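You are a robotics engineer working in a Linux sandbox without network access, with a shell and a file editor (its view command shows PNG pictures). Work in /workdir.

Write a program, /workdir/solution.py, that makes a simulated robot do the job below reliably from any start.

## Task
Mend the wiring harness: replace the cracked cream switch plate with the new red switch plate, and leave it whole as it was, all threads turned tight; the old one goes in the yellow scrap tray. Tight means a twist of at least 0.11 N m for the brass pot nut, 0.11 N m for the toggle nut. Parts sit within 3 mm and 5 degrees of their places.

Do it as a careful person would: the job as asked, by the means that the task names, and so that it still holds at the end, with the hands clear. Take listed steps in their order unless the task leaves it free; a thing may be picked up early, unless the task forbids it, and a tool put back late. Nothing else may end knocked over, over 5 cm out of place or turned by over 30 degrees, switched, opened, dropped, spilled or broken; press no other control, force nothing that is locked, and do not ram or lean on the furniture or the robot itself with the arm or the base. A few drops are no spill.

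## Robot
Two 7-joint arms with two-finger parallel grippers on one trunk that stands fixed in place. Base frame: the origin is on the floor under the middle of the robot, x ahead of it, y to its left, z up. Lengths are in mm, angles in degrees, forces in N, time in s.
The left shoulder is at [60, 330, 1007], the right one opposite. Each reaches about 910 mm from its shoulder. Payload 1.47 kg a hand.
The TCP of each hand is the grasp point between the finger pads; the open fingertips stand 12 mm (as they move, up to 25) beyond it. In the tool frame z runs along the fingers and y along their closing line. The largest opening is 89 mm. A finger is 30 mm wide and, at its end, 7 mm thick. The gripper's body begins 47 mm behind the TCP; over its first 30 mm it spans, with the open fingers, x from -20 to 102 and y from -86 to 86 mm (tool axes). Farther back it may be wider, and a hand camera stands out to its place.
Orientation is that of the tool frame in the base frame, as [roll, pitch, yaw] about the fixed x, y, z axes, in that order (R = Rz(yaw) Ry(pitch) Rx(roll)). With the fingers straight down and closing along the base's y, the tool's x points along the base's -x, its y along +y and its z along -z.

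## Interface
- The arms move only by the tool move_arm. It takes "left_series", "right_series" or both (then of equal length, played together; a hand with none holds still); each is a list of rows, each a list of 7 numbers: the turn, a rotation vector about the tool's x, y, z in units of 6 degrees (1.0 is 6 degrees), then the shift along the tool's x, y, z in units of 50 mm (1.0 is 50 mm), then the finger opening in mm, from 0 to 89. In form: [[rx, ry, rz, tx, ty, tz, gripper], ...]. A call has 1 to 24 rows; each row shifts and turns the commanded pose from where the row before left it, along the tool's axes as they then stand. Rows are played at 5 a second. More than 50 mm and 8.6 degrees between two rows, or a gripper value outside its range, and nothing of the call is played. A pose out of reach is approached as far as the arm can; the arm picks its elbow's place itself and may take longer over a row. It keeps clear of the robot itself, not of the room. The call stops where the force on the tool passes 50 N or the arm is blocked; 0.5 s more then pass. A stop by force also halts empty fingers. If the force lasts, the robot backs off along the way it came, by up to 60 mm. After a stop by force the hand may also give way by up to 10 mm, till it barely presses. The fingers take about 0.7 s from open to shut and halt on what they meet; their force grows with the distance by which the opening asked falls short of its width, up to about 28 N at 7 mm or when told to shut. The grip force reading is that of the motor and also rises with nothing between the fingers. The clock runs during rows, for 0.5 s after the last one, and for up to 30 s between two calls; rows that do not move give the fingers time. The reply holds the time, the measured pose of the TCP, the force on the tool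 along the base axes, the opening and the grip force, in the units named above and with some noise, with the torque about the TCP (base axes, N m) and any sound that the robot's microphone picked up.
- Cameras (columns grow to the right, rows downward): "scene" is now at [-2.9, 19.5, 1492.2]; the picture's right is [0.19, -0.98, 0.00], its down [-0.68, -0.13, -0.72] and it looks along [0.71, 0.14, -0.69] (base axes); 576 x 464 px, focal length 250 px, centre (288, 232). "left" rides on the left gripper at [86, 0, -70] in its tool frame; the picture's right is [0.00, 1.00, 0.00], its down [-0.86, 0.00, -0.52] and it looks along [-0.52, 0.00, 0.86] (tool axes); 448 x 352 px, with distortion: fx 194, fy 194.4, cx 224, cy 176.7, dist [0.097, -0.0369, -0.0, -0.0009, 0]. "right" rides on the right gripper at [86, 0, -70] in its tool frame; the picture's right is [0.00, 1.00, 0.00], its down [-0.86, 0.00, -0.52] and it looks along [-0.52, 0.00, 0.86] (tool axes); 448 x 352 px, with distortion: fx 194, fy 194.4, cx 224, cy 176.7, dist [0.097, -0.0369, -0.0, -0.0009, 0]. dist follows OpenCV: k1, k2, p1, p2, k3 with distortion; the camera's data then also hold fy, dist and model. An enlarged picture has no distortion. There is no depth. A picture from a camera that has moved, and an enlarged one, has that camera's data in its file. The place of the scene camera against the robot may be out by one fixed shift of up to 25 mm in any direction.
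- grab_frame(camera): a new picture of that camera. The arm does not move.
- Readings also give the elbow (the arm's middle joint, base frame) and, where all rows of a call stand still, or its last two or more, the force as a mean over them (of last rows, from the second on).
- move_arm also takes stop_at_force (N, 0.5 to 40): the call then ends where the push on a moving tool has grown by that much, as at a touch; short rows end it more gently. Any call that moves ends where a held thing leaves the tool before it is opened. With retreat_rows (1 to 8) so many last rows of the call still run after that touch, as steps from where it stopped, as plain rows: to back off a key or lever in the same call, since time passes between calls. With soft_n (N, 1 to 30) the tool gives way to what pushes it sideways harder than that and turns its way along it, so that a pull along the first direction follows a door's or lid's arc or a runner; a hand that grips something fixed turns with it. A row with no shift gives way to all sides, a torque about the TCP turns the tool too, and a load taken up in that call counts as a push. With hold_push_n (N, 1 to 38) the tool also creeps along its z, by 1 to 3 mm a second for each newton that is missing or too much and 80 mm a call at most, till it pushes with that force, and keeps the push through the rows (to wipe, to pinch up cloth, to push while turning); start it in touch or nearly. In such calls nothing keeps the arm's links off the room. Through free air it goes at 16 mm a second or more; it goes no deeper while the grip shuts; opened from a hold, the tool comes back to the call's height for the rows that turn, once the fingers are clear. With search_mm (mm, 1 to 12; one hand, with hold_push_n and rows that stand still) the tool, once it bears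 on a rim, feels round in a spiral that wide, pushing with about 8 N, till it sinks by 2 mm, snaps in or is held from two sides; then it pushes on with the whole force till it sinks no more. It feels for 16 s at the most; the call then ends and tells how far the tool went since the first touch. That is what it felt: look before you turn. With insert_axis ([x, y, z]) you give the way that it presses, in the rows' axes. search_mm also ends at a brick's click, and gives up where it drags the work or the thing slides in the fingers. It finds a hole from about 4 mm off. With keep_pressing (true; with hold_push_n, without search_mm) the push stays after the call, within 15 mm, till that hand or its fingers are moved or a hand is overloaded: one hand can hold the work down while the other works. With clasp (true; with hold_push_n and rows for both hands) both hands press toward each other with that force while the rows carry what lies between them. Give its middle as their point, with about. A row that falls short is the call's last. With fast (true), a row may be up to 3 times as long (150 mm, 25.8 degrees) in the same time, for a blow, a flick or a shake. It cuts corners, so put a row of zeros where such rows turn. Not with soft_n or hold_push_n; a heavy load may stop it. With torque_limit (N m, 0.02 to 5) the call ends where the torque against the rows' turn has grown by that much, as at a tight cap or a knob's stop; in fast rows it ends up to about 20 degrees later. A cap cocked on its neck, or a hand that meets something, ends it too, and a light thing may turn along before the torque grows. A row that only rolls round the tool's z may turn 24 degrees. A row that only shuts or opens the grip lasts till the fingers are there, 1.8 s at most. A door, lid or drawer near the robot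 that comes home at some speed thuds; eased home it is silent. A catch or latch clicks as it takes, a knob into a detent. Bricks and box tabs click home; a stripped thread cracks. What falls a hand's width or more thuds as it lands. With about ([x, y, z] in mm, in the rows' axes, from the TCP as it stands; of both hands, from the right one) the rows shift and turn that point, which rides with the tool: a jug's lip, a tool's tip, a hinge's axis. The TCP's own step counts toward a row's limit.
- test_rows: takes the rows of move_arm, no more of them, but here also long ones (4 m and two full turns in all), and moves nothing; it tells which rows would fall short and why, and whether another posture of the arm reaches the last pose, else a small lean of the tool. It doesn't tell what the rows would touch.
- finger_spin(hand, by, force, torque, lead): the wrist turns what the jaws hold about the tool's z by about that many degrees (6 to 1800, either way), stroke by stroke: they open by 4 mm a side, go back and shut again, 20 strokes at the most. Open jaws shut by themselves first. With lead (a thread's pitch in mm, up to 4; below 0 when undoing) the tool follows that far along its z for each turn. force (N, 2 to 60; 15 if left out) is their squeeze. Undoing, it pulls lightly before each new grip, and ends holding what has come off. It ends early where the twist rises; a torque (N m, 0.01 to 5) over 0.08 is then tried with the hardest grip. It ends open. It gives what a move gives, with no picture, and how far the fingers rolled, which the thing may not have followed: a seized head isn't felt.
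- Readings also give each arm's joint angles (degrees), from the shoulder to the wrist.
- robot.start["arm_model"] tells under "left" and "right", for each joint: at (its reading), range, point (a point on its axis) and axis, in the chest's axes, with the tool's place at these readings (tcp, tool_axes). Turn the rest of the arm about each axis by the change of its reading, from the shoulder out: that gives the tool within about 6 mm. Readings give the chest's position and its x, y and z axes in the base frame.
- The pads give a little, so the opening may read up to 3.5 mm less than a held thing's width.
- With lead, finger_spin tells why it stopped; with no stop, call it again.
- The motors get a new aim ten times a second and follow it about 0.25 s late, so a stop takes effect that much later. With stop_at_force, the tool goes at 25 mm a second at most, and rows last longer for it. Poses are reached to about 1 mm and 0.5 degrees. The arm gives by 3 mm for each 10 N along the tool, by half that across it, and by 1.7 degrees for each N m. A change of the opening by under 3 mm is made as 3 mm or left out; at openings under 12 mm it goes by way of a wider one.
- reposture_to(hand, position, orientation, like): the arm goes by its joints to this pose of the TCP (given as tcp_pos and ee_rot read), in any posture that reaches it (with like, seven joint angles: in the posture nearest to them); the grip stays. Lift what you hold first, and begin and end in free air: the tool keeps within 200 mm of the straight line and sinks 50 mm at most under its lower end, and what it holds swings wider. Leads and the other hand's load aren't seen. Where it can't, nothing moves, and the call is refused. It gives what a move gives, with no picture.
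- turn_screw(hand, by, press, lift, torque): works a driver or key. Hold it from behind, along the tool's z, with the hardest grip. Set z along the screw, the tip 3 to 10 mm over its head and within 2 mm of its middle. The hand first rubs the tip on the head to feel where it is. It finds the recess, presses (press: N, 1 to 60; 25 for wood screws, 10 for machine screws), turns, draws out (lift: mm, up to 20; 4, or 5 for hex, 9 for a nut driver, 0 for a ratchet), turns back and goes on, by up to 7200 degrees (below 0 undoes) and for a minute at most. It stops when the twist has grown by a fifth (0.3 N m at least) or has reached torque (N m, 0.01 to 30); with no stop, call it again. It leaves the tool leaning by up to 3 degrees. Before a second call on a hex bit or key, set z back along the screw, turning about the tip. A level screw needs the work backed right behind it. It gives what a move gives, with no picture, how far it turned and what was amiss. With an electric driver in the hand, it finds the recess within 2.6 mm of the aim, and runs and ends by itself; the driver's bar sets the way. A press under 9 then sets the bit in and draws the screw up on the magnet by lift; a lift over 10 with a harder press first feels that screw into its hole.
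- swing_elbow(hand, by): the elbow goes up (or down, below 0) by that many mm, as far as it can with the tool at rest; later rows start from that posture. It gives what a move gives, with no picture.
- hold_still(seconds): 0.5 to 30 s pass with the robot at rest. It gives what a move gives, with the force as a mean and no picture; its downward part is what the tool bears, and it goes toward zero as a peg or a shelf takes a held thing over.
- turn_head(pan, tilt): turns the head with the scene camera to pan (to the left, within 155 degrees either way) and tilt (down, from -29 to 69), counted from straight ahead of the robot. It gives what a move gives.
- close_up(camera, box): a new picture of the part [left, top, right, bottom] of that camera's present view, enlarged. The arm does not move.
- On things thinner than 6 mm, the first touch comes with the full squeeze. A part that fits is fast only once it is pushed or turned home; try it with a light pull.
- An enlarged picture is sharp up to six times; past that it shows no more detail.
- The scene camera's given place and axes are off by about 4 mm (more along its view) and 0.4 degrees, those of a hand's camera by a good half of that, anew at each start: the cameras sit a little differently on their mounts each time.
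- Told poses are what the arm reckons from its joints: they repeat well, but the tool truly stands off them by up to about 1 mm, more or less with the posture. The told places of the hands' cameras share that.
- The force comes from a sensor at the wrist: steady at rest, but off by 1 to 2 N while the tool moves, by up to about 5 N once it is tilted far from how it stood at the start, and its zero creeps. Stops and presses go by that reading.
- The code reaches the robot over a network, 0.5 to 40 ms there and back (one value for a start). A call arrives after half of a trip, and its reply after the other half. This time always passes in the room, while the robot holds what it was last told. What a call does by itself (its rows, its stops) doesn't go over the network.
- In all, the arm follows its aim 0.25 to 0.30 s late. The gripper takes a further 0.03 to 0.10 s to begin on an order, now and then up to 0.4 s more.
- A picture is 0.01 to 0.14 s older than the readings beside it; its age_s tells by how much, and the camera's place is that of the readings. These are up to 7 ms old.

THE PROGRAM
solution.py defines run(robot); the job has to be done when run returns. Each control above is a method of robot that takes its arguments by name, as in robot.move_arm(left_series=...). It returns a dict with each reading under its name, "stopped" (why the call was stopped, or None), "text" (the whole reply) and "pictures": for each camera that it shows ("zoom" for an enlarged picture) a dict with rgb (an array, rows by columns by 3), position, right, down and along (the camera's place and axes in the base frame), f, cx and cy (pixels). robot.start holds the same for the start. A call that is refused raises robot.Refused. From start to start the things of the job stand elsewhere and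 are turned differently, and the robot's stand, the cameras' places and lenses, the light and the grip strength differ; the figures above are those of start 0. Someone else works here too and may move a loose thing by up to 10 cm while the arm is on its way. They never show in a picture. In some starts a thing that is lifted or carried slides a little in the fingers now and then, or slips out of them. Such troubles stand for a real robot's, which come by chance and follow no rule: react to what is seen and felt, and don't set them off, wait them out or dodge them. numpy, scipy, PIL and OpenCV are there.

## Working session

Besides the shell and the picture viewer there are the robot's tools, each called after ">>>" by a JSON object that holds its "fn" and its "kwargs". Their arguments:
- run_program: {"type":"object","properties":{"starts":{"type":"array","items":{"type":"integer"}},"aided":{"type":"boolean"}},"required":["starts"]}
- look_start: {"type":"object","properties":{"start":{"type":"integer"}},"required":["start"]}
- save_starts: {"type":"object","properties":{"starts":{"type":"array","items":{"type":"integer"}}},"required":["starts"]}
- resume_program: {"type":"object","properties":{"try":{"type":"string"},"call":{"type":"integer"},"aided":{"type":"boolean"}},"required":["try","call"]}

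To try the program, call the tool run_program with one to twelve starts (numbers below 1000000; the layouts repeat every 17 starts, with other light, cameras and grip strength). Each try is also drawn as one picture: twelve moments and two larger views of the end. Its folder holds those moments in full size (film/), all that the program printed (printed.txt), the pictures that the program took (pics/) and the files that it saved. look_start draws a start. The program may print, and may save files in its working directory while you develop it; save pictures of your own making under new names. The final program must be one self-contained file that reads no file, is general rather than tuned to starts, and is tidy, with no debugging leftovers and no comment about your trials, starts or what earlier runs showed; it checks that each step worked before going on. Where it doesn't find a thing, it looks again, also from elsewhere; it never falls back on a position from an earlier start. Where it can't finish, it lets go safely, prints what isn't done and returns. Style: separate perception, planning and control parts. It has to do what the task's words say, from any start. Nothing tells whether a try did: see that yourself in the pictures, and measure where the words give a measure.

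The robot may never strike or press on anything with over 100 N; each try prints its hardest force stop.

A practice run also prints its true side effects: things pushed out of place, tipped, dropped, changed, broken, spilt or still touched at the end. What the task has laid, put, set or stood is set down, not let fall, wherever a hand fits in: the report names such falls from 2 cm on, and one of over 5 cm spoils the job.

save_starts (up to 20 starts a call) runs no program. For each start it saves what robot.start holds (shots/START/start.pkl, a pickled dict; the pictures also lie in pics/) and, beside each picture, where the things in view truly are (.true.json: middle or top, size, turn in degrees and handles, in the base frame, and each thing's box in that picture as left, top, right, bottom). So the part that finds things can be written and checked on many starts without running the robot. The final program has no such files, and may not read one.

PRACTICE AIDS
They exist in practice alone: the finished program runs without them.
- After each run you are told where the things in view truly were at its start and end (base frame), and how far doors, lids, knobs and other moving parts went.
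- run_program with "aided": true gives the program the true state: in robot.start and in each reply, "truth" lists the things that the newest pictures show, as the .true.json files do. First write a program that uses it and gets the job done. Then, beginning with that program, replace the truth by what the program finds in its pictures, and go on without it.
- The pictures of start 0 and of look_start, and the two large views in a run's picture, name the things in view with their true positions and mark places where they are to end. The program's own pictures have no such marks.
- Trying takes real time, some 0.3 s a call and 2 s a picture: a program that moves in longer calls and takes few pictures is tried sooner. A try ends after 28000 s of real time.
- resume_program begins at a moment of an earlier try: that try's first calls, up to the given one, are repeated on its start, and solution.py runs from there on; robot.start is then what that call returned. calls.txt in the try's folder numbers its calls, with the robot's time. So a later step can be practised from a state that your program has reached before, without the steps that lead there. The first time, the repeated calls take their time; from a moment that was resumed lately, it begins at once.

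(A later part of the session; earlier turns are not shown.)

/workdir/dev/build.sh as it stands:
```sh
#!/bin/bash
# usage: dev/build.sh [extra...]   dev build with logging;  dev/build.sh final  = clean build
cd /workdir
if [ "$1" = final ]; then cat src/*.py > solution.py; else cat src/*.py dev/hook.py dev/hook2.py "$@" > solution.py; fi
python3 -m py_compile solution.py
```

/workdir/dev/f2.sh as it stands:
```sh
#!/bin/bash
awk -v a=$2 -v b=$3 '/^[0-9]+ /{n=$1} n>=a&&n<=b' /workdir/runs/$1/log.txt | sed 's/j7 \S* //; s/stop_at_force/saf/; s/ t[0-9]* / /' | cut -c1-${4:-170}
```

View /workdir/runs/046_start111/film.png

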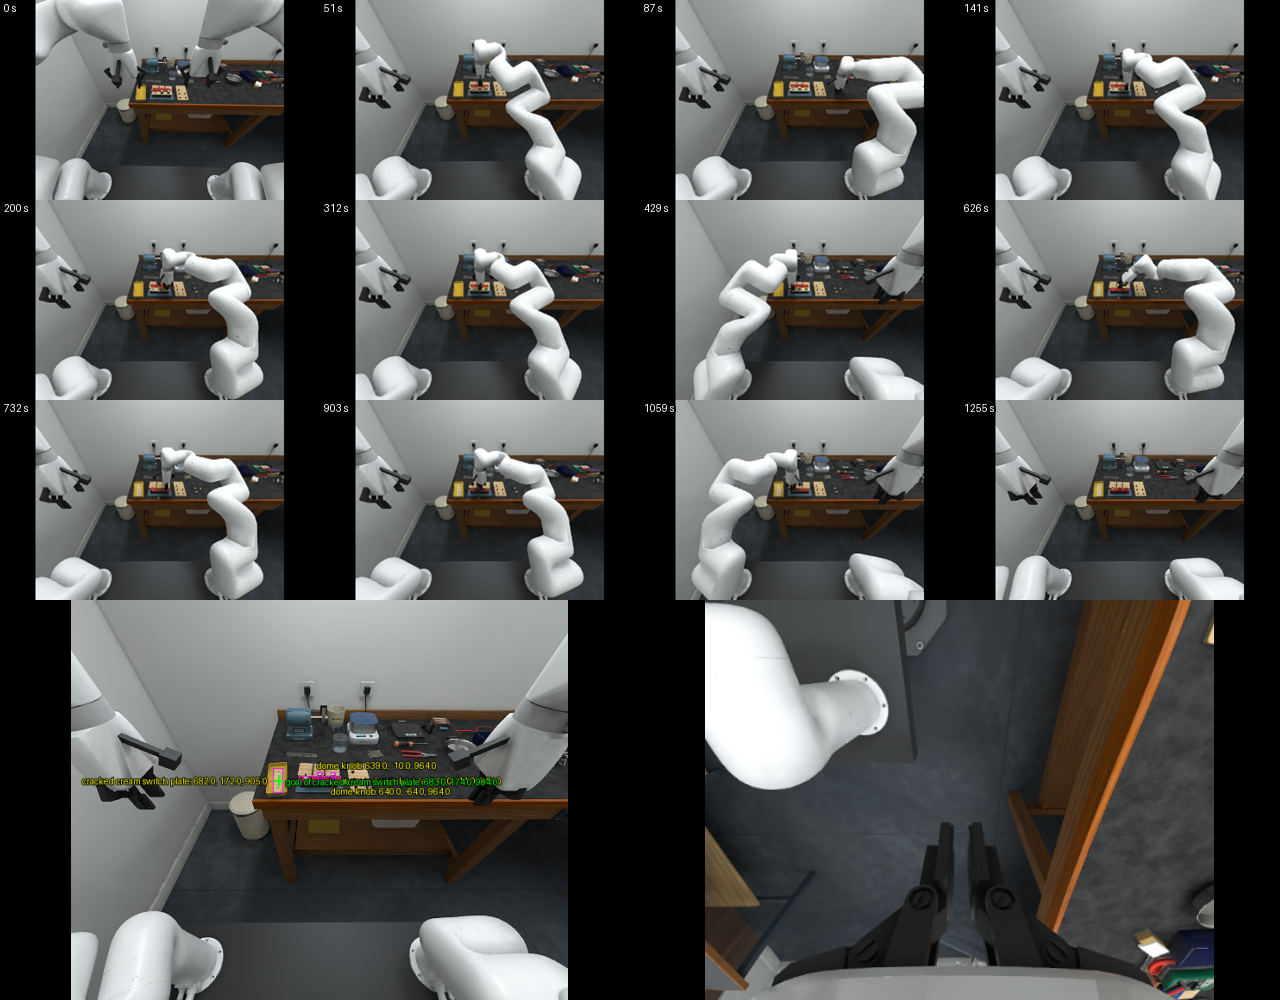

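```bash
cd /workdir; dev/f2.sh 046_start111 53 73 160 | grep -v ">>" | cut -c1-110; echo ...; dev/f2.sh 046_start111 738 770 160 | cut -c1-110;  grep -h "dome knob" runs/04[156]_start*/printed.txt | head
```

```text
53 pic right
  SEE sight_part search [ 644.41 -326.43  900.51] yaw 0.0 [0. 0. 0.] q0.91
STEP 53 take off a knob
54 r3  [643.4, -326.4, 990.2] [-179.9, 0.0, 90.0] F [0.0, -0.1, 0.2] Tz 0.0 op 27.9 0.0
55 r2  [643.0, -326.1, 1006.3] [-179.9, 0.0, 90.0] F [0.3, -0.3, 0.0] Tz -0.01 op 27.9 0.1
56 r9  [639.4, -19.4, 1006.6] [-179.8, 0.1, 90.1] F [0.1, -0.1, -0.4] Tz 0.0 op 27.9 0.1
57 pic right
  SEE sight_post search [640.06  -9.78 943.94] yaw 90.1 [0. 0. 0.] q0.83
58 r2  [639.4, -9.8, 1006.8] [-179.9, 0.0, 90.0] F [0.1, -0.2, 0.0] Tz 0.0 op 27.9 0.0
59 r reposture_to  [639.4, -9.9, 1006.8] [-179.8, 0.0, 90.0] F [-0.1, -0.5, -0.1] Tz 0.0 op 27.9 0.1
60 r7 {'saf': 4.0} [640.0, -10.0, 981.9] [-179.8, 0.0, 90.1] F [0.2, -0.4, -0.1] Tz 0.0 op 27.9 0.1
61 r1  [639.6, -10.0, 982.0] [-179.8, 0.0, 90.1] F [-1.4, -0.5, 0.4] Tz 0.0 op 18.8 28.2
62 r2  [640.3, -9.8, 992.2] [179.8, -0.2, 90.1] F [-2.1, -1.2, 4.4] Tz 0.0 op 18.8 28.0
63 r6 {'saf': 8.0} [639.9, -10.0, 999.7] [-179.8, 0.0, 90.1] F [0.2, -0.1, -0.2] Tz -0.01 op 18.8 27.8
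64 r2 {'saf': 8.0} [640.3, -10.0, 1006.3] [-179.8, 0.0, 90.1] F [-0.1, 0.0, -0.3] Tz -0.01 op 18.8 28.4
65 r10  [695.1, -326.9, 1006.4] [-179.9, 0.0, 90.1] F [0.3, -0.1, -0.3] Tz 0.0 op 18.8 28.4
66 r11 {'saf': 5.0} [695.3, -326.3, 956.4] [-179.9, 0.0, 90.1] F [-0.2, -0.2, -0.1] Tz 0.0 op 18.8 28.2
67 r7 {'saf': 3.0} [694.9, -326.5, 937.4] [-179.9, 0.0, 90.1] F [-0.1, -0.1, 0.0] Tz 0.0 op 18.8 27.6
68 r15 {'saf': 2.0} [694.9, -326.5, 927.0] [-179.9, 0.0, 90.1] F [0.1, -0.1, 0.5] Tz 0.0 op 18.8 27.4
69 r1  [694.9, -326.5, 927.0] [-179.9, 0.0, 90.1] F [0.0, -0.2, 0.2] Tz 0.0 op 18.8 28.3
70 r1  [694.9, -326.5, 926.9] [-179.9, 0.0, 90.0] F [0.1, -0.2, 0.3] Tz 0.0 op 27.9 0.0
71 r3  [694.6, -326.3, 957.3] [-179.9, 0.0, 90.0] F [-0.2, -0.1, -0.1] Tz 0.0 op 27.9 0.0
72 r2  [694.6, -326.0, 959.5] [-179.9, 0.0, 90.1] F [0.1, 0.0, -0.2] Tz 0.0 op 27.9 0.0
73 pic right
  SEE sight_part search [ 695.12 -325.47  900.37] yaw 0.0 [0. 0. 0.] q0.90
STEP 73 take off a brass pot nut
...
738 r2  [639.1, -63.2, 1006.4] [179.9, -0.1, 90.0] F [0.6, 0.1, -0.6] Tz 0.0 op 0.0 22.2
STEP 738 put back a knob
739 r8  [694.5, -325.4, 1006.8] [179.9, -0.2, 89.9] F [0.4, 0.3, -0.3] Tz 0.01 op 28.9 0.0
740 r10 {'saf': 5.0} [695.3, -325.2, 959.6] [179.9, -0.2, 89.9] F [0.8, 0.3, -0.7] Tz 0.01 op 28.9 0.1
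741 pic right
  SEE sight_part search [ 704.12 -320.47  900.37] yaw 0.0 [0. 0. 0.] q0.05
742 r3  [694.4, -325.0, 989.7] [179.9, -0.2, 90.0] F [0.5, 0.2, -0.4] Tz 0.01 op 28.9 0.1
743 r2  [694.9, -325.3, 1006.7] [179.8, -0.2, 90.0] F [0.5, 0.4, -0.4] Tz 0.01 op 28.9 0.1
744 r3  [695.0, -380.1, 1031.2] [-179.8, 0.0, 89.9] F [0.5, 0.1, -0.2] Tz 0.01 op 88.7 0.1
745 pic right
  ALIKE 745 14s [ 686 -404  902]/0/0.74 [ 599 -414  951]/135/0.24 [ 605 -309  944]/89/0.23 [ 601 -362  938]/45
746 r24  [687.7, -401.8, 1010.4] [-179.9, 0.0, -98.4] F [0.3, 0.1, -0.2] Tz 0.01 op 88.7 0.1
747 r4  [686.3, -403.6, 1006.9] [180.0, 0.0, -121.7] F [0.9, 0.0, -0.5] Tz 0.01 op 88.7 0.0
748 pic right
749 r11  [686.5, -403.4, 1007.3] [-180.0, -0.1, -41.7] F [0.4, 0.5, -0.6] Tz 0.01 op 88.7 0.0
750 pic right
  LOC 750 knob [ 687.29 -406.31  909.33] tilt 0 dir 68 q0.85
751 r18  [687.5, -405.4, 1006.6] [179.8, -0.1, 90.1] F [0.3, 0.2, -0.5] Tz 0.01 op 28.3 0.0
752 r9 {'saf': 5.0} [687.6, -405.8, 962.0] [179.9, -0.1, 90.0] F [0.5, 0.1, -0.2] Tz 0.01 op 28.3 0.0
753 r2  [687.6, -405.6, 962.4] [179.8, -0.1, 90.1] F [0.5, 0.2, -0.2] Tz 0.01 op 28.3 0.0
754 r reposture_to  [687.4, -406.6, 962.2] [179.8, -0.1, 90.1] F [0.7, 0.1, -0.3] Tz 0.01 op 28.3 0.0
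755 r12 {'saf': 3.0} [687.3, -406.5, 928.3] [179.9, -0.1, 90.1] F [0.5, 0.4, -0.4] Tz 0.01 op 28.3 0.0
756 r7 {'saf': 2.0} [687.1, -406.8, 924.9] [179.9, -0.1, 90.1] F [0.4, 0.2, 0.1] Tz 0.0 op 28.3 0.4
     >> stopped in row 7 (right hand): touch
757 r1  [687.0, -406.5, 925.6] [179.9, -0.1, 90.1] F [0.7, -0.1, -0.5] Tz 0.01 op 28.3 0.1
758 r1  [687.0, -406.5, 925.9] [179.8, -0.1, 90.1] F [0.7, -0.1, 0.1] Tz 0.01 op 18.4 27.9
759 r6 {'saf': 8.0} [687.7, -406.6, 937.3] [179.8, -0.1, 90.1] F [0.5, -0.1, -0.9] Tz 0.01 op 18.4 28.0
760 r4 {'saf': 8.0} [687.3, -406.2, 955.3] [179.8, -0.1, 90.1] F [0.4, 0.2, -0.7] Tz 0.01 op 18.4 27.7
761 r3  [687.3, -406.2, 985.2] [179.9, -0.1, 90.1] F [0.7, 0.0, -1.1] Tz 0.01 op 18.4 27.5
762 r2  [687.0, -406.4, 1006.8] [179.8, -0.1, 90.1] F [0.6, 0.2, -0.7] Tz 0.01 op 18.4 28.5
763 r11  [640.3, -20.4, 1006.1] [179.9, 0.0, 90.1] F [0.6, 0.0, -0.7] Tz 0.01 op 18.4 27.4
764 r reposture_to  [639.4, -20.3, 1007.4] [179.9, -0.1, 90.1] F [0.6, 0.4, -0.7] Tz 0.01 op 18.4 27.3
765 pic right
  SEE look held_pose [-0.22  0.14 25.77] yaw -180.0 [0.21 0.79 0.  ] q0.71
  SEE sight_post search [638.72  -9.77 943.94] yaw 90.1 [ 0.  0. -0.] q0.80
766 r2  [638.7, -9.2, 1007.2] [-179.6, 0.6, 90.0] F [0.5, 0.1, -0.8] Tz 0.01 op 18.4 27.8
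767 r reposture_to  [638.7, -9.2, 1007.2] [-179.7, 0.6, 90.0] F [0.4, 0.0, -0.9] Tz 0.01 op 18.4 27.7
768 r5 {'saf': 3.0} [638.4, -9.5, 994.5] [-179.6, 0.6, 90.0] F [0.7, 0.3, -0.7] Tz 0.01 op 18.4 28.1
769 r2  [638.5, -9.5, 994.9] [-179.7, 0.6, 90.0] F [0.8, 0.2, -0.9] Tz 0.01 op 18.4 28.3
770 r2  [638.5, -9.4, 994.8] [-179.6, 0.6, 90.0] F [0.7, 0.3, -0.8] Tz 0.01 op 18.4 28.6
```

```bash
cd /workdir; dev/build.sh final; python3 dev/lint.py | head; wc -l solution.py; grep -n -i "trial\|debug\|earlier\|truth\|open(\|pickle\|imwrite" solution.py; awk 'length>120' solution.py | wc -l; rm -rf /tmp/src_047; cp -r src /tmp/src_047; md5sum solution.py
```

```text
unused []
move 854 undefined ['ROW_SHIFT', 'ROW_TURN'] unused []
travel 876 undefined ['ROW_SHIFT'] unused []
rise 900 undefined ['ROW_SHIFT'] unused []
roll_by 943 undefined ['ROW_ROLL'] unused []
unknowns 672 undefined ['shift', 'level'] unused []
poses 675 undefined ['views', 'unknowns'] unused []
1975 solution.py
0
1c76ae37faea4cd8f9d1c5bd4301cb87  solution.py
```

>>> {"fn": "run_program", "kwargs": {"starts": [42,44,45,46,47,48,49,50,51,52,88,94]}}

```text
start 42: the program ran to its end; ended at 1137 s after 744 calls; force stops 0; side effects: none; picture: runs/047_start42/film.png
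truly, at the start (base frame, mm): new red switch plate middle [641.0, -113.0, 916.0], turned -101.0 degrees; black dress washer middle [540.0, -110.0, 946.0], turned -90.0 degrees; black dress washer middle [540.0, -164.0, 946.0], turned -90.0 degrees; brass pot nut middle [540.0, -110.0, 951.0], turned -90.0 degrees; dome knob middle [540.0, -110.0, 964.0], turned -90.0 degrees; brass pot nut middle [540.0, -164.0, 951.0], turned -90.0 degrees; dome knob middle [540.0, -164.0, 964.0], turned -90.0 degrees; toggle nut middle [540.0, -54.0, 947.0], turned -90.0 degrees; cracked cream switch plate middle [540.0, -110.0, 943.0], turned -90.0 degrees; scrap top [613.0, 74.0, 904.0], turned -83.0 degrees; yellow scrap tray middle [613.0, 74.0, 912.0], turned -83.0 degrees; harness holder middle [540.0, -110.0, 935.0], turned -90.0 degrees; plate rest middle [667.0, -118.0, 907.0], turned -101.0 degrees; dull control plate middle [790.0, -20.0, 901.0], turned -95.0 degrees; peg board middle [602.0, -288.0, 910.0], turned -90.0 degrees
truly, at the end (base frame, mm): new red switch plate middle [536.0, -112.0, 943.0], turned -90.0 degrees; black dress washer middle [536.0, -112.0, 946.0], turned -91.0 degrees; black dress washer middle [536.0, -166.0, 946.0], turned -91.0 degrees; brass pot nut middle [536.0, -112.0, 951.0], turned -87.0 degrees; dome knob middle [536.0, -112.0, 964.0], turned -90.0 degrees; brass pot nut middle [536.0, -166.0, 951.0], turned -63.0 degrees; dome knob middle [536.0, -166.0, 964.0], turned -89.0 degrees; toggle nut middle [536.0, -56.0, 947.0], turned -88.0 degrees; cracked cream switch plate middle [611.0, 73.0, 905.0], turned 6.0 degrees; scrap top [613.0, 74.0, 904.0], turned -83.0 degrees; peg board middle [602.0, -288.0, 910.0], turned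 -90.0 degrees; harness holder middle [536.0, -112.0, 935.0], turned -90.0 degrees
truly, parts that move: cleaner start key slides from 0 (shut) to 2 (open) mm: -0 at the start, -0 to -0 on the way, -0 at the end; buffer power key slides from 0 (shut) to 2 (open) mm: -0 at the start, -0 to -0 on the way, -0 at the end
brass pot nut: tight with 0.22 N m
brass pot nut: tight with 0.21 N m
toggle nut: tight with 0.23 N m
Done.

start 44: the program ran to its end; ended at 1162 s after 761 calls; force stops 0; side effects: none; picture: runs/047_start44/film.png
truly, at the start (base frame, mm): new red switch plate middle [676.0, -65.0, 916.0], turned -91.0 degrees; black dress washer middle [540.0, -60.0, 946.0], turned -90.0 degrees; black dress washer middle [540.0, -114.0, 946.0], turned -90.0 degrees; dome knob middle [540.0, -60.0, 964.0], turned -90.0 degrees; dome knob middle [540.0, -114.0, 964.0], turned -90.0 degrees; toggle nut middle [540.0, -4.0, 947.0], turned -90.0 degrees; cracked cream switch plate middle [540.0, -60.0, 943.0], turned -90.0 degrees; scrap top [630.0, 130.0, 904.0], turned -100.0 degrees; harness holder middle [540.0, -60.0, 935.0], turned -90.0 degrees; yellow scrap tray middle [630.0, 130.0, 912.0], turned -100.0 degrees; peg board middle [602.0, -238.0, 910.0], turned -90.0 degrees
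truly, at the end (base frame, mm): new red switch plate middle [539.0, -63.0, 943.0], turned -90.0 degrees; black dress washer middle [539.0, -63.0, 946.0], turned -92.0 degrees; black dress washer middle [539.0, -117.0, 946.0], turned -90.0 degrees; brass pot nut middle [539.0, -62.0, 951.0], turned -87.0 degrees; dome knob middle [539.0, -62.0, 964.0], turned -90.0 degrees; dome knob middle [539.0, -116.0, 964.0], turned -90.0 degrees; toggle nut middle [539.0, -6.0, 947.0], turned -86.0 degrees; cracked cream switch plate middle [630.0, 131.0, 905.0], turned -10.0 degrees; scrap top [630.0, 130.0, 904.0], turned -100.0 degrees; peg board middle [602.0, -238.0, 910.0], turned -90.0 degrees
truly, parts that move: buffing wheel turns from 0 (shut) to 360 (open) degrees: 0 at the start, 0 to 0 on the way, 0 at the end; cleaner lid turns from 0 (shut) to 105 (open) degrees: -0 at the start, -0 to -0 on the way, -0 at the end
brass pot nut: tight with 0.22 N m
brass pot nut: tight with 0.19 N m
toggle nut: tight with 0.21 N m
Done.

start 45: the program ran to its end; ended at 1228 s after 774 calls; force stops 0; side effects: none; picture: runs/047_start45/film.png
truly, at the start (base frame, mm): new red switch plate middle [703.0, -54.0, 916.0], turned -78.0 degrees; black dress washer middle [590.0, -60.0, 946.0], turned -90.0 degrees; black dress washer middle [590.0, -114.0, 946.0], turned -90.0 degrees; dome knob middle [590.0, -60.0, 964.0], turned -90.0 degrees; dome knob middle [590.0, -114.0, 964.0], turned -90.0 degrees; toggle nut middle [590.0, -4.0, 947.0], turned -90.0 degrees; cracked cream switch plate middle [590.0, -60.0, 943.0], turned -90.0 degrees; scrap top [682.0, 133.0, 904.0], turned -86.0 degrees; harness holder middle [590.0, -60.0,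 935.0], turned -90.0 degrees; peg board middle [652.0, -238.0, 910.0], turned -90.0 degrees; yellow scrap tray middle [682.0, 133.0, 912.0], turned -86.0 degrees
truly, at the end (base frame, mm): new red switch plate middle [589.0, -58.0, 943.0], turned -90.0 degrees; black dress washer middle [588.0, -58.0, 946.0], turned -102.0 degrees; black dress washer middle [588.0, -112.0, 946.0], turned -90.0 degrees; brass pot nut middle [589.0, -59.0, 951.0], turned -88.0 degrees; dome knob middle [589.0, -59.0, 964.0], turned -90.0 degrees; dome knob middle [589.0, -113.0, 964.0], turned -90.0 degrees; toggle nut middle [589.0, -3.0, 947.0], turned -84.0 degrees; cracked cream switch plate middle [683.0, 133.0, 905.0], turned 4.0 degrees; scrap top [682.0, 133.0, 904.0], turned -86.0 degrees
truly, parts that move: buffing wheel turns from 0 (shut) to 360 (open) degrees: 0 at the start, 0 to 0 on the way, 0 at the end; cleaner lid turns from 0 (shut) to 105 (open) degrees: -0 at the start, -0 to -0 on the way, -0 at the end
brass pot nut: tight with 0.21 N m
brass pot nut: tight with 0.19 N m
toggle nut: tight with 0.22 N m
Done.

start 46: the program ran to its end; ended at 1154 s after 757 calls; force stops 0; side effects: none; picture: runs/047_start46/film.png
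truly, at the start (base frame, mm): new red switch plate middle [652.0, -17.0, 916.0], turned -77.0 degrees; black dress washer middle [540.0, -10.0, 946.0], turned -90.0 degrees; black dress washer middle [540.0, -64.0, 946.0], turned -90.0 degrees; dome knob middle [540.0, -10.0, 964.0], turned -90.0 degrees; brass pot nut middle [540.0, -64.0, 951.0], turned -90.0 degrees; dome knob middle [540.0, -64.0, 964.0], turned -90.0 degrees; toggle nut middle [540.0, 46.0, 947.0], turned -90.0 degrees; cracked cream switch plate middle [540.0, -10.0, 943.0], turned -90.0 degrees; scrap top [624.0, 157.0, 904.0], turned -91.0 degrees; harness holder middle [540.0, -10.0, 935.0], turned -90.0 degrees; yellow scrap tray middle [624.0, 157.0, 912.0], turned -91.0 degrees; peg board middle [602.0, -188.0, 910.0], turned -90.0 degrees; plate rest middle [677.0, -12.0, 907.0], turned -77.0 degrees
truly, at the end (base frame, mm): new red switch plate middle [538.0, -14.0, 943.0], turned -90.0 degrees; black dress washer middle [538.0, -14.0, 946.0], turned -90.0 degrees; black dress washer middle [537.0, -69.0, 946.0], turned -90.0 degrees; brass pot nut middle [538.0, -14.0, 951.0], turned -88.0 degrees; dome knob middle [538.0, -14.0, 964.0], turned -90.0 degrees; brass pot nut middle [538.0, -68.0, 951.0], turned -91.0 degrees; dome knob middle [538.0, -68.0, 964.0], turned -90.0 degrees; toggle nut middle [538.0, 42.0, 947.0], turned -115.0 degrees; cracked cream switch plate middle [633.0, 158.0, 905.0], turned -1.0 degrees; scrap top [624.0, 157.0, 904.0], turned -91.0 degrees
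truly, parts that move: cleaner lid turns from 0 (shut) to 105 (open) degrees: -0 at the start, -0 to -0 on the way, -0 at the end; buffing wheel turns from 0 (shut) to 360 (open) degrees: 0 at the start, 0 to 0 on the way, 0 at the end
brass pot nut: tight with 0.21 N m
brass pot nut: tight with 0.22 N m
toggle nut: tight with 0.21 N m
Done.

start 47: the program ran to its end; ended at 1186 s after 761 calls; force stops 0; side effects: none; picture: runs/047_start47/film.png
truly, at the start (base frame, mm): new red switch plate middle [554.0, -119.0, 916.0], turned -80.0 degrees; black dress washer middle [440.0, -110.0, 946.0], turned -90.0 degrees; black dress washer middle [440.0, -164.0, 946.0], turned -90.0 degrees; brass pot nut middle [440.0, -110.0, 951.0], turned -90.0 degrees; dome knob middle [440.0, -110.0, 964.0], turned -90.0 degrees; brass pot nut middle [440.0, -164.0, 951.0], turned -90.0 degrees; dome knob middle [440.0, -164.0, 964.0], turned -90.0 degrees; toggle nut middle [440.0, -54.0, 947.0], turned -90.0 degrees; cracked cream switch plate middle [440.0, -110.0, 943.0], turned -90.0 degrees; scrap top [505.0, 73.0, 904.0], turned -93.0 degrees; yellow scrap tray middle [505.0, 73.0, 912.0], turned -93.0 degrees; harness holder middle [440.0, -110.0, 935.0], turned -90.0 degrees; peg board middle [502.0, -288.0, 910.0], turned -90.0 degrees; plate rest middle [579.0, -114.0, 907.0], turned -80.0 degrees; dull control plate middle [690.0, -20.0, 901.0], turned -95.0 degrees
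truly, at the end (base frame, mm): new red switch plate middle [436.0, -113.0, 943.0], turned -90.0 degrees; black dress washer middle [436.0, -113.0, 946.0], turned -92.0 degrees; black dress washer middle [435.0, -167.0, 946.0], turned -83.0 degrees; brass pot nut middle [436.0, -113.0, 951.0], turned -81.0 degrees; dome knob middle [436.0, -113.0, 964.0], turned -90.0 degrees; brass pot nut middle [436.0, -167.0, 951.0], turned -138.0 degrees; dome knob middle [436.0, -167.0, 964.0], turned -90.0 degrees; toggle nut middle [436.0, -57.0, 947.0], turned -86.0 degrees; cracked cream switch plate middle [503.0, 72.0, 905.0], turned -2.0 degrees; scrap top [505.0, 73.0, 904.0], turned -93.0 degrees; peg board middle [502.0, -288.0, 910.0], turned -90.0 degrees; harness holder middle [436.0, -113.0, 935.0], turned -90.0 degrees
truly, parts that move: cleaner start key slides from 0 (shut) to 2 (open) mm: -0 at the start, -0 to -0 on the way, -0 at the end; buffer power key slides from 0 (shut) to 2 (open) mm: -0 at the start, -0 to -0 on the way, -0 at the end
brass pot nut: tight with 0.23 N m
put back a brass pot nut: it slipped out of the fingers
brass pot nut: tight with 0.21 N m
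toggle nut: tight with 0.25 N m
Done.

start 48: the program ran to its end; ended at 1122 s after 732 calls; force stops 0; side effects: none; picture: runs/047_start48/film.png
truly, at the start (base frame, mm): new red switch plate middle [709.0, -159.0, 916.0], turned -93.0 degrees; black dress washer middle [590.0, -160.0, 946.0], turned -90.0 degrees; black dress washer middle [590.0, -214.0, 946.0], turned -90.0 degrees; dome knob middle [590.0, -160.0, 964.0], turned -90.0 degrees; dome knob middle [590.0, -214.0, 964.0], turned -90.0 degrees; toggle nut middle [590.0, -104.0, 947.0], turned -90.0 degrees; cracked cream switch plate middle [590.0, -160.0, 943.0], turned -90.0 degrees; scrap top [681.0, 30.0, 904.0], turned -91.0 degrees; yellow scrap tray middle [681.0, 30.0, 912.0], turned -91.0 degrees; harness holder middle [590.0, -160.0, 935.0], turned -90.0 degrees
truly, at the end (base frame, mm): new red switch plate middle [588.0, -160.0, 943.0], turned -90.0 degrees; black dress washer middle [588.0, -160.0, 946.0], turned -94.0 degrees; black dress washer middle [588.0, -213.0, 946.0], turned -77.0 degrees; brass pot nut middle [588.0, -160.0, 951.0], turned -87.0 degrees; dome knob middle [588.0, -160.0, 964.0], turned -90.0 degrees; dome knob middle [588.0, -214.0, 964.0], turned -90.0 degrees; toggle nut middle [588.0, -104.0, 947.0], turned -88.0 degrees; cracked cream switch plate middle [681.0, 30.0, 905.0], turned -1.0 degrees; scrap top [681.0, 30.0, 904.0], turned -91.0 degrees
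truly, parts that move: buffing wheel turns from 0 (shut) to 360 (open) degrees: 0 at the start, 0 to 0 on the way, 0 at the end
brass pot nut: tight with 0.22 N m
brass pot nut: tight with 0.21 N m
toggle nut: tight with 0.22 N m
Done.

start 49: the program ran to its end; ended at 1156 s after 771 calls; force stops 0; side effects: none; picture: runs/047_start49/film.png
truly, at the start (base frame, mm): new red switch plate middle [611.0, 51.0, 916.0], turned -93.0 degrees; black dress washer middle [490.0, 40.0, 946.0], turned -90.0 degrees; black dress washer middle [490.0, -14.0, 946.0], turned -90.0 degrees; dome knob middle [490.0, 40.0, 964.0], turned -90.0 degrees; dome knob middle [490.0, -14.0, 964.0], turned -90.0 degrees; toggle nut middle [490.0, 96.0, 947.0], turned -90.0 degrees; cracked cream switch plate middle [490.0, 40.0, 943.0], turned -90.0 degrees; scrap top [548.0, 230.0, 904.0], turned -100.0 degrees; harness holder middle [490.0, 40.0, 935.0], turned -90.0 degrees; yellow scrap tray middle [548.0, 230.0, 912.0], turned -100.0 degrees; peg board middle [552.0, -138.0, 910.0], turned -90.0 degrees
truly, at the end (base frame, mm): new red switch plate middle [488.0, 38.0, 943.0], turned -90.0 degrees; black dress washer middle [487.0, 38.0, 946.0], turned -90.0 degrees; black dress washer middle [488.0, -16.0, 946.0], turned -88.0 degrees; brass pot nut middle [487.0, 38.0, 951.0], turned -88.0 degrees; dome knob middle [487.0, 38.0, 964.0], turned -90.0 degrees; dome knob middle [487.0, -16.0, 964.0], turned -90.0 degrees; toggle nut middle [487.0, 94.0, 947.0], turned -89.0 degrees; cracked cream switch plate middle [550.0, 232.0, 905.0], turned -10.0 degrees; scrap top [548.0, 230.0, 904.0], turned -100.0 degrees; yellow scrap tray middle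 [548.0, 230.0, 912.0], turned -100.0 degrees; peg board middle [552.0, -138.0, 910.0], turned -90.0 degrees
truly, parts that move: cleaner lid turns from 0 (shut) to 105 (open) degrees: -0 at the start, -0 to -0 on the way, -0 at the end; buffing wheel turns from 0 (shut) to 360 (open) degrees: 0 at the start, 0 to 0 on the way, 0 at the end
brass pot nut: tight with 0.22 N m
brass pot nut: tight with 0.20 N m
toggle nut: tight with 0.27 N m
Done.

start 50: the program ran to its end; ended at 1171 s after 751 calls; force stops 0; side effects: none; picture: runs/047_start50/film.png
truly, at the start (base frame, mm): new red switch plate middle [584.0, -115.0, 916.0], turned -90.0 degrees; black dress washer middle [490.0, -110.0, 946.0], turned -90.0 degrees; black dress washer middle [490.0, -164.0, 946.0], turned -90.0 degrees; dome knob middle [490.0, -110.0, 964.0], turned -90.0 degrees; dome knob middle [490.0, -164.0, 964.0], turned -90.0 degrees; toggle nut middle [490.0, -54.0, 947.0], turned -90.0 degrees; cracked cream switch plate middle [490.0, -110.0, 943.0], turned -90.0 degrees; scrap top [554.0, 76.0, 904.0], turned -85.0 degrees; yellow scrap tray middle [554.0, 76.0, 912.0], turned -85.0 degrees; harness holder middle [490.0, -110.0, 935.0], turned -90.0 degrees; peg board middle [552.0, -288.0, 910.0], turned -90.0 degrees; plate rest middle [610.0, -115.0, 907.0], turned -90.0 degrees
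truly, at the end (base frame, mm): new red switch plate middle [486.0, -111.0, 943.0], turned -91.0 degrees; black dress washer middle [486.0, -111.0, 946.0], turned -91.0 degrees; black dress washer middle [485.0, -165.0, 946.0], turned -91.0 degrees; brass pot nut middle [486.0, -111.0, 951.0], turned -87.0 degrees; dome knob middle [486.0, -111.0, 964.0], turned -90.0 degrees; brass pot nut middle [485.0, -165.0, 951.0], turned -108.0 degrees; dome knob middle [485.0, -165.0, 964.0], turned -90.0 degrees; toggle nut middle [487.0, -55.0, 947.0], turned -87.0 degrees; cracked cream switch plate middle [552.0, 76.0, 905.0], turned 5.0 degrees; scrap top [554.0, 76.0, 904.0], turned -85.0 degrees; peg board middle [552.0, -288.0, 910.0], turned -90.0 degrees; harness holder middle [486.0, -111.0, 935.0], turned -91.0 degrees
truly, parts that move: cleaner start key slides from 0 (shut) to 2 (open) mm: -0 at the start, -0 to -0 on the way, -0 at the end; buffer power key slides from 0 (shut) to 2 (open) mm: -0 at the start, -0 to -0 on the way, -0 at the end
brass pot nut: tight with 0.21 N m
brass pot nut: tight with 0.21 N m
toggle nut: tight with 0.25 N m
Done.

start 51: the program ran to its end; ended at 1178 s after 784 calls; force stops 0; side effects: none; picture: runs/047_start51/film.png
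truly, at the start (base frame, mm): new red switch plate middle [706.0, 0.0, 916.0], turned -79.0 degrees; black dress washer middle [590.0, -10.0, 946.0], turned -90.0 degrees; black dress washer middle [590.0, -64.0, 946.0], turned -90.0 degrees; dome knob middle [590.0, -10.0, 964.0], turned -90.0 degrees; dome knob middle [590.0, -64.0, 964.0], turned -90.0 degrees; toggle nut middle [590.0, 46.0, 947.0], turned -90.0 degrees; cracked cream switch plate middle [590.0, -10.0, 943.0], turned -90.0 degrees; scrap top [636.0, 183.0, 904.0], turned -88.0 degrees; harness holder middle [590.0, -10.0, 935.0], turned -90.0 degrees; yellow scrap tray middle [636.0, 183.0, 912.0], turned -88.0 degrees; peg board middle [652.0, -188.0, 910.0], turned -90.0 degrees
truly, at the end (base frame, mm): new red switch plate middle [589.0, -12.0, 943.0], turned -91.0 degrees; black dress washer middle [589.0, -12.0, 946.0], turned -91.0 degrees; brass pot nut middle [588.0, -12.0, 951.0], turned -86.0 degrees; dome knob middle [588.0, -12.0, 964.0], turned -90.0 degrees; dome knob middle [588.0, -66.0, 964.0], turned -90.0 degrees; toggle nut middle [589.0, 44.0, 947.0], turned -85.0 degrees; cracked cream switch plate middle [636.0, 182.0, 905.0], turned 2.0 degrees; scrap top [636.0, 183.0, 904.0], turned -88.0 degrees
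truly, parts that move: buffing wheel turns from 0 (shut) to 360 (open) degrees: 0 at the start, 0 to 0 on the way, 0 at the end; cleaner lid turns from 0 (shut) to 105 (open) degrees: -0 at the start, -0 to -0 on the way, -0 at the end
brass pot nut: tight with 0.18 N m
brass pot nut: tight with 0.16 N m
toggle nut: tight with 0.21 N m
Done.

start 52: the program ran to its end; ended at 1129 s after 728 calls; force stops 0; side effects: none; picture: runs/047_start52/film.png
truly, at the start (base frame, mm): new red switch plate middle [553.0, -14.0, 916.0], turned -85.0 degrees; black dress washer middle [440.0, -10.0, 946.0], turned -90.0 degrees; black dress washer middle [440.0, -64.0, 946.0], turned -90.0 degrees; dome knob middle [440.0, -10.0, 964.0], turned -90.0 degrees; brass pot nut middle [440.0, -64.0, 951.0], turned -90.0 degrees; dome knob middle [440.0, -64.0, 964.0], turned -90.0 degrees; toggle nut middle [440.0, 46.0, 947.0], turned -90.0 degrees; cracked cream switch plate middle [440.0, -10.0, 943.0], turned -90.0 degrees; scrap top [529.0, 167.0, 904.0], turned -83.0 degrees; yellow scrap tray middle [529.0, 167.0, 912.0], turned -83.0 degrees; harness holder middle [440.0, -10.0, 935.0], turned -90.0 degrees; peg board middle [502.0, -188.0, 910.0], turned -90.0 degrees; plate rest middle [579.0, -11.0, 907.0], turned -85.0 degrees; dull control plate middle [690.0, 80.0, 901.0], turned -95.0 degrees
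truly, at the end (base frame, mm): new red switch plate middle [438.0, -10.0, 943.0], turned -90.0 degrees; black dress washer middle [437.0, -10.0, 946.0], turned -91.0 degrees; black dress washer middle [438.0, -64.0, 946.0], turned -90.0 degrees; brass pot nut middle [438.0, -10.0, 951.0], turned -89.0 degrees; dome knob middle [438.0, -10.0, 964.0], turned -91.0 degrees; brass pot nut middle [438.0, -64.0, 951.0], turned -131.0 degrees; dome knob middle [438.0, -64.0, 964.0], turned -90.0 degrees; toggle nut middle [438.0, 46.0, 947.0], turned -89.0 degrees; cracked cream switch plate middle [529.0, 168.0, 905.0], turned 7.0 degrees; scrap top [529.0, 167.0, 904.0], turned -83.0 degrees; peg board middle [502.0, -188.0, 910.0], turned -90.0 degrees; yellow scrap tray middle [529.0, 167.0, 912.0], turned -83.0 degrees
truly, parts that move: cleaner start key slides from 0 (shut) to 2 (open) mm: -0 at the start, -0 to -0 on the way, -0 at the end
brass pot nut: tight with 0.22 N m
brass pot nut: tight with 0.23 N m
toggle nut: tight with 0.24 N m
Done.

start 88: the program ran to its end; ended at 1218 s after 764 calls; force stops 0; side effects: none; picture: runs/047_start88/film.png
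truly, at the start (base frame, mm): new red switch plate middle [708.0, 18.0, 916.0], turned -94.0 degrees; black dress washer middle [590.0, -10.0, 946.0], turned -90.0 degrees; black dress washer middle [590.0, -64.0, 946.0], turned -90.0 degrees; dome knob middle [590.0, -10.0, 964.0], turned -90.0 degrees; dome knob middle [590.0, -64.0, 964.0], turned -90.0 degrees; toggle nut middle [590.0, 46.0, 947.0], turned -90.0 degrees; cracked cream switch plate middle [590.0, -10.0, 943.0], turned -90.0 degrees; scrap top [664.0, 187.0, 904.0], turned -84.0 degrees; harness holder middle [590.0, -10.0, 935.0], turned -90.0 degrees; peg board middle [652.0, -188.0, 910.0], turned -90.0 degrees
truly, at the end (base frame, mm): new red switch plate middle [588.0, -9.0, 943.0], turned -90.0 degrees; black dress washer middle [588.0, -9.0, 946.0], turned -89.0 degrees; black dress washer middle [587.0, -63.0, 946.0], turned -91.0 degrees; brass pot nut middle [587.0, -9.0, 951.0], turned -90.0 degrees; dome knob middle [587.0, -9.0, 964.0], turned -90.0 degrees; dome knob middle [587.0, -63.0, 964.0], turned -90.0 degrees; toggle nut middle [587.0, 47.0, 947.0], turned -88.0 degrees; cracked cream switch plate middle [664.0, 187.0, 905.0], turned 5.0 degrees; scrap top [664.0, 187.0, 904.0], turned -84.0 degrees
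truly, parts that move: buffing wheel turns from 0 (shut) to 360 (open) degrees: 0 at the start, 0 to 0 on the way, 0 at the end; cleaner lid turns from 0 (shut) to 105 (open) degrees: -0 at the start, -0 to -0 on the way, -0 at the end
brass pot nut: tight with 0.19 N m
brass pot nut: tight with 0.19 N m
put back a toggle nut: the toggle nut does not take the thread
toggle nut: tight with 0.23 N m
Done.

start 94: the program ran to its end; ended at 1225 s after 782 calls; force stops 0; side effects: none; picture: runs/047_start94/film.png
truly, at the start (base frame, mm): new red switch plate middle [726.0, -8.0, 916.0], turned -94.0 degrees; black dress washer middle [640.0, -10.0, 946.0], turned -90.0 degrees; black dress washer middle [640.0, -64.0, 946.0], turned -90.0 degrees; brass pot nut middle [640.0, -10.0, 951.0], turned -90.0 degrees; dome knob middle [640.0, -10.0, 964.0], turned -90.0 degrees; brass pot nut middle [640.0, -64.0, 951.0], turned -90.0 degrees; dome knob middle [640.0, -64.0, 964.0], turned -90.0 degrees; toggle nut middle [640.0, 46.0, 947.0], turned -90.0 degrees; cracked cream switch plate middle [640.0, -10.0, 943.0], turned -90.0 degrees; scrap top [683.0, 174.0, 904.0], turned -84.0 degrees; harness holder middle [640.0, -10.0, 935.0], turned -90.0 degrees; peg board middle [702.0, -188.0, 910.0], turned -90.0 degrees; yellow scrap tray middle [683.0, 174.0, 912.0], turned -84.0 degrees
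truly, at the end (base frame, mm): new red switch plate middle [639.0, -11.0, 943.0], turned -91.0 degrees; black dress washer middle [639.0, -11.0, 946.0], turned -108.0 degrees; brass pot nut middle [639.0, -10.0, 951.0], turned -90.0 degrees; dome knob middle [639.0, -10.0, 964.0], turned -90.0 degrees; dome knob middle [639.0, -64.0, 964.0], turned -90.0 degrees; toggle nut middle [640.0, 46.0, 947.0], turned -177.0 degrees; cracked cream switch plate middle [684.0, 172.0, 905.0], turned 6.0 degrees; scrap top [683.0, 174.0, 904.0], turned -84.0 degrees
brass pot nut: tight with 0.19 N m
brass pot nut: tight with 0.22 N m
toggle nut: tight with 0.24 N m
Done.
```

```bash
cd /workdir; cp solution.py /tmp/solution_047.py; for d in runs/045_start{38,39,41} runs/046_start{105,71}; do echo == $d; awk '/^STEP/{s=$0} /SEE (sight_post|sight_stems|sight_holder_past_plate)/{print substr(s,6,34) "\t" $0}' $d/log.txt | sed 's/SEE //; s/search//; s/\[ *[-0. ]*\] q/q/' | cut -c1-120; done
```

```text
== runs/045_start38
18 take off a knob	  sight_post  [488.87 -59.89 944.04] yaw 90.2 q0.77
36 take off a knob	  sight_post  [488.32 -60.25 944.04] yaw 90.2 q0.77
56 take off a brass pot nut	  sight_post  [487.67 -60.36 944.04] yaw 90.2 q0.84
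119 take off a brass pot nut	  sight_post  [487.53 -60.57 944.04] yaw 90.2 q0.84
182 take off a toggle nut	  sight_post  [488.36 -60.69 944.04] yaw 90.2 q0.89
245 take off a washer	  sight_post  [486.34 -60.72 944.04] yaw 90.2 q0.79
293 take off a washer	  sight_post  [486.69 -60.56 944.04] yaw 90.2 q0.82
345 fit the new plate	  sight_holder_past_plate  [486.66 -60.48 944.04] yaw 89.7 q0.80
345 fit the new plate	  sight_stems  [487.   -60.74 944.04] yaw 89.8 q0.64
379 put back a washer	  sight_post  [486.59 -61.28 944.04] yaw 89.7 q0.86
404 put back a washer	  sight_post  [486.6  -61.   944.04] yaw 89.7 q0.83
428 put back a brass pot nut	  sight_post  [486.84 -60.73 944.04] yaw 89.7 q0.84
512 put back a brass pot nut	  sight_post  [486.48 -61.51 944.04] yaw 89.7 q0.84
593 put back a toggle nut	  sight_post  [486.23 -61.75 944.04] yaw 89.7 q0.92
678 put back a knob	  sight_post  [485.6  -62.05 944.04] yaw 89.7 q0.83
719 put back a knob	  sight_post  [486.   -61.99 944.04] yaw 89.7 q0.74
== runs/045_start39
17 take off a knob	  sight_post  [ 540.57 -110.19  944.14] yaw 89.9 q0.82
35 take off a knob	  sight_post  [ 540.3  -110.15  944.14] yaw 89.9 q0.83
55 take off a brass pot nut	  sight_post  [ 540.32 -110.23  944.14] yaw 89.9 q0.90
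118 take off a brass pot nut	  sight_post  [ 540.48 -110.29  944.14] yaw 89.9 q0.87
181 take off a toggle nut	  sight_post  [ 540.5  -110.08  944.14] yaw 89.9 q0.95
244 take off a washer	  sight_post  [ 540.57 -110.35  944.14] yaw 89.9 q0.90
267 take off a washer	  sight_post  [ 540.58 -110.06  944.14] yaw 89.9 q0.89
320 fit the new plate	  sight_holder_past_plate  [ 540.96 -110.12  944.14] yaw 89.7 q0.77
320 fit the new plate	  sight_stems  [ 540.83 -109.83  944.14] yaw 89.8 q0.71
352 put back a washer	  sight_post  [ 540.87 -110.02  944.14] yaw 89.7 q0.90
381 put back a washer	  sight_post  [ 540.48 -110.1   944.14] yaw 89.7 q0.91
404 put back a brass pot nut	  sight_post  [ 540.8  -110.2   944.14] yaw 89.7 q0.91
493 put back a brass pot nut	  sight_post  [ 541.44 -110.17  944.14] yaw 89.7 q0.83
579 put back a toggle nut	  sight_post  [ 541.1  -109.8   944.14] yaw 89.7 q0.94
669 put back a knob	  sight_post  [ 541.64 -109.81  944.14] yaw 89.7 q0.88
703 put back a knob	  sight_post  [ 542.01 -109.85  944.14] yaw 89.7 q0.79
== runs/045_start41
17 take off a knob	  sight_post  [ 490.45 -109.58  944.54] yaw 89.9 q0.80
35 take off a knob	  sight_post  [ 490.15 -109.85  944.54] yaw 89.9 q0.82
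55 take off a brass pot nut	  sight_post  [ 490.47 -109.84  944.54] yaw 89.9 q0.86
118 take off a brass pot nut	  sight_post  [ 490.28 -109.58  944.54] yaw 89.9 q0.84
181 take off a toggle nut	  sight_post  [ 490.36 -109.33  944.54] yaw 89.9 q0.91
248 take off a washer	  sight_post  [ 490.29 -109.3   944.54] yaw 89.9 q0.72
271 take off a washer	  sight_post  [ 490.25 -109.15  944.54] yaw 89.9 q0.81
322 fit the new plate	  sight_holder_past_plate  [ 490.43 -109.14  944.54] yaw 89.9 q0.76
322 fit the new plate	  sight_stems  [ 490.36 -109.29  944.54] yaw 89.9 q0.65
352 put back a washer	  sight_post  [ 490.49 -109.63  944.54] yaw 89.9 q0.89
382 put back a washer	  sight_post  [ 490.22 -109.45  944.54] yaw 89.9 q0.88
404 put back a brass pot nut	  sight_post  [ 489.97 -109.2   944.54] yaw 89.9 q0.87
496 put back a brass pot nut	  sight_post  [ 490.01 -109.12  944.54] yaw 89.9 q0.87
582 put back a toggle nut	  sight_post  [ 489.85 -109.09  944.54] yaw 89.9 q0.93
666 put back a knob	  sight_post  [ 489.71 -108.82  944.54] yaw 89.9 q0.86
701 put back a knob	  sight_post  [ 489.61 -108.92  944.54] yaw 89.9 q0.85
== runs/046_start105
18 take off a knob	  sight_post  [588.46 -10.24 943.44] yaw 90.5 q0.80
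36 take off a knob	  sight_post  [588.82 -10.18 943.44] yaw 90.5 q0.79
56 take off a brass pot nut	  sight_post  [588.05 -10.13 943.44] yaw 90.5 q0.87
119 take off a brass pot nut	  sight_post  [588.49 -10.4  943.44] yaw 90.5 q0.86
182 take off a toggle nut	  sight_post  [588.77 -10.34 943.44] yaw 90.5 q0.92
247 take off a washer	  sight_post  [587.27 -10.32 943.44] yaw 90.5 q0.89
270 take off a washer	  sight_post  [587.48 -10.82 943.44] yaw 90.5 q0.86
334 fit the new plate	  sight_holder_past_plate  [588.9   -9.67 943.44] yaw 90.3 q0.80
334 fit the new plate	  sight_stems  [589.27 -10.31 943.44] yaw 90.3 q0.90
361 put back a washer	  sight_post  [587.32 -10.09 943.44] yaw 90.3 q0.90
393 put back a washer	  sight_post  [587.58 -10.86 943.44] yaw 90.3 q0.89
417 put back a brass pot nut	  sight_post  [587.24 -10.89 943.44] yaw 90.3 q0.88
503 put back a brass pot nut	  sight_post  [586.97 -11.71 943.44] yaw 90.3 q0.90
588 put back a toggle nut	  sight_post  [587.16 -12.26 943.44] yaw 90.3 q0.91
672 put back a knob	  sight_post  [586.22 -13.29 943.44] yaw 90.3 q0.78
707 put back a knob	  sight_post  [585.91 -13.32 943.44] yaw 90.3 q0.86
== runs/046_start71
18 take off a knob	  sight_post  [590.56 -11.23 941.84] yaw 89.7 q0.67
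36 take off a knob	  sight_post  [590.5  -11.82 941.84] yaw 89.7 q0.70
56 take off a brass pot nut	  sight_post  [590.35 -11.62 941.84] yaw 89.7 q0.83
121 take off a brass pot nut	  sight_post  [590.   -12.16 941.84] yaw 89.7 q0.81
184 take off a toggle nut	  sight_post  [590.18 -12.39 941.84] yaw 89.7 q0.90
249 take off a washer	  sight_post  [590.28 -12.46 941.84] yaw 89.7 q0.62
272 take off a washer	  sight_post  [590.05 -12.57 941.84] yaw 89.7 q0.62
336 fit the new plate	  sight_holder_past_plate  [589.27  -9.58 941.84] yaw 90.0 q0.80
336 fit the new plate	  sight_stems  [589.36  -9.59 941.84] yaw 89.9 q0.89
368 put back a washer	  sight_post  [589.77 -11.74 941.84] yaw 90.0 q0.85
399 put back a washer	  sight_post  [589.77 -12.24 941.84] yaw 90.0 q0.84
427 put back a brass pot nut	  sight_post  [589.97 -11.87 941.84] yaw 90.0 q0.76
515 put back a brass pot nut	  sight_post  [589.88 -13.3  941.84] yaw 90.0 q0.79
614 put back a toggle nut	  sight_post  [590.38 -13.77 941.84] yaw 90.0 q0.88
695 put back a knob	  sight_post  [589.53 -13.93 941.84] yaw 90.0 q0.83
728 put back a knob	  sight_post  [589.8  -14.09 941.84] yaw 90.0 q0.81
```

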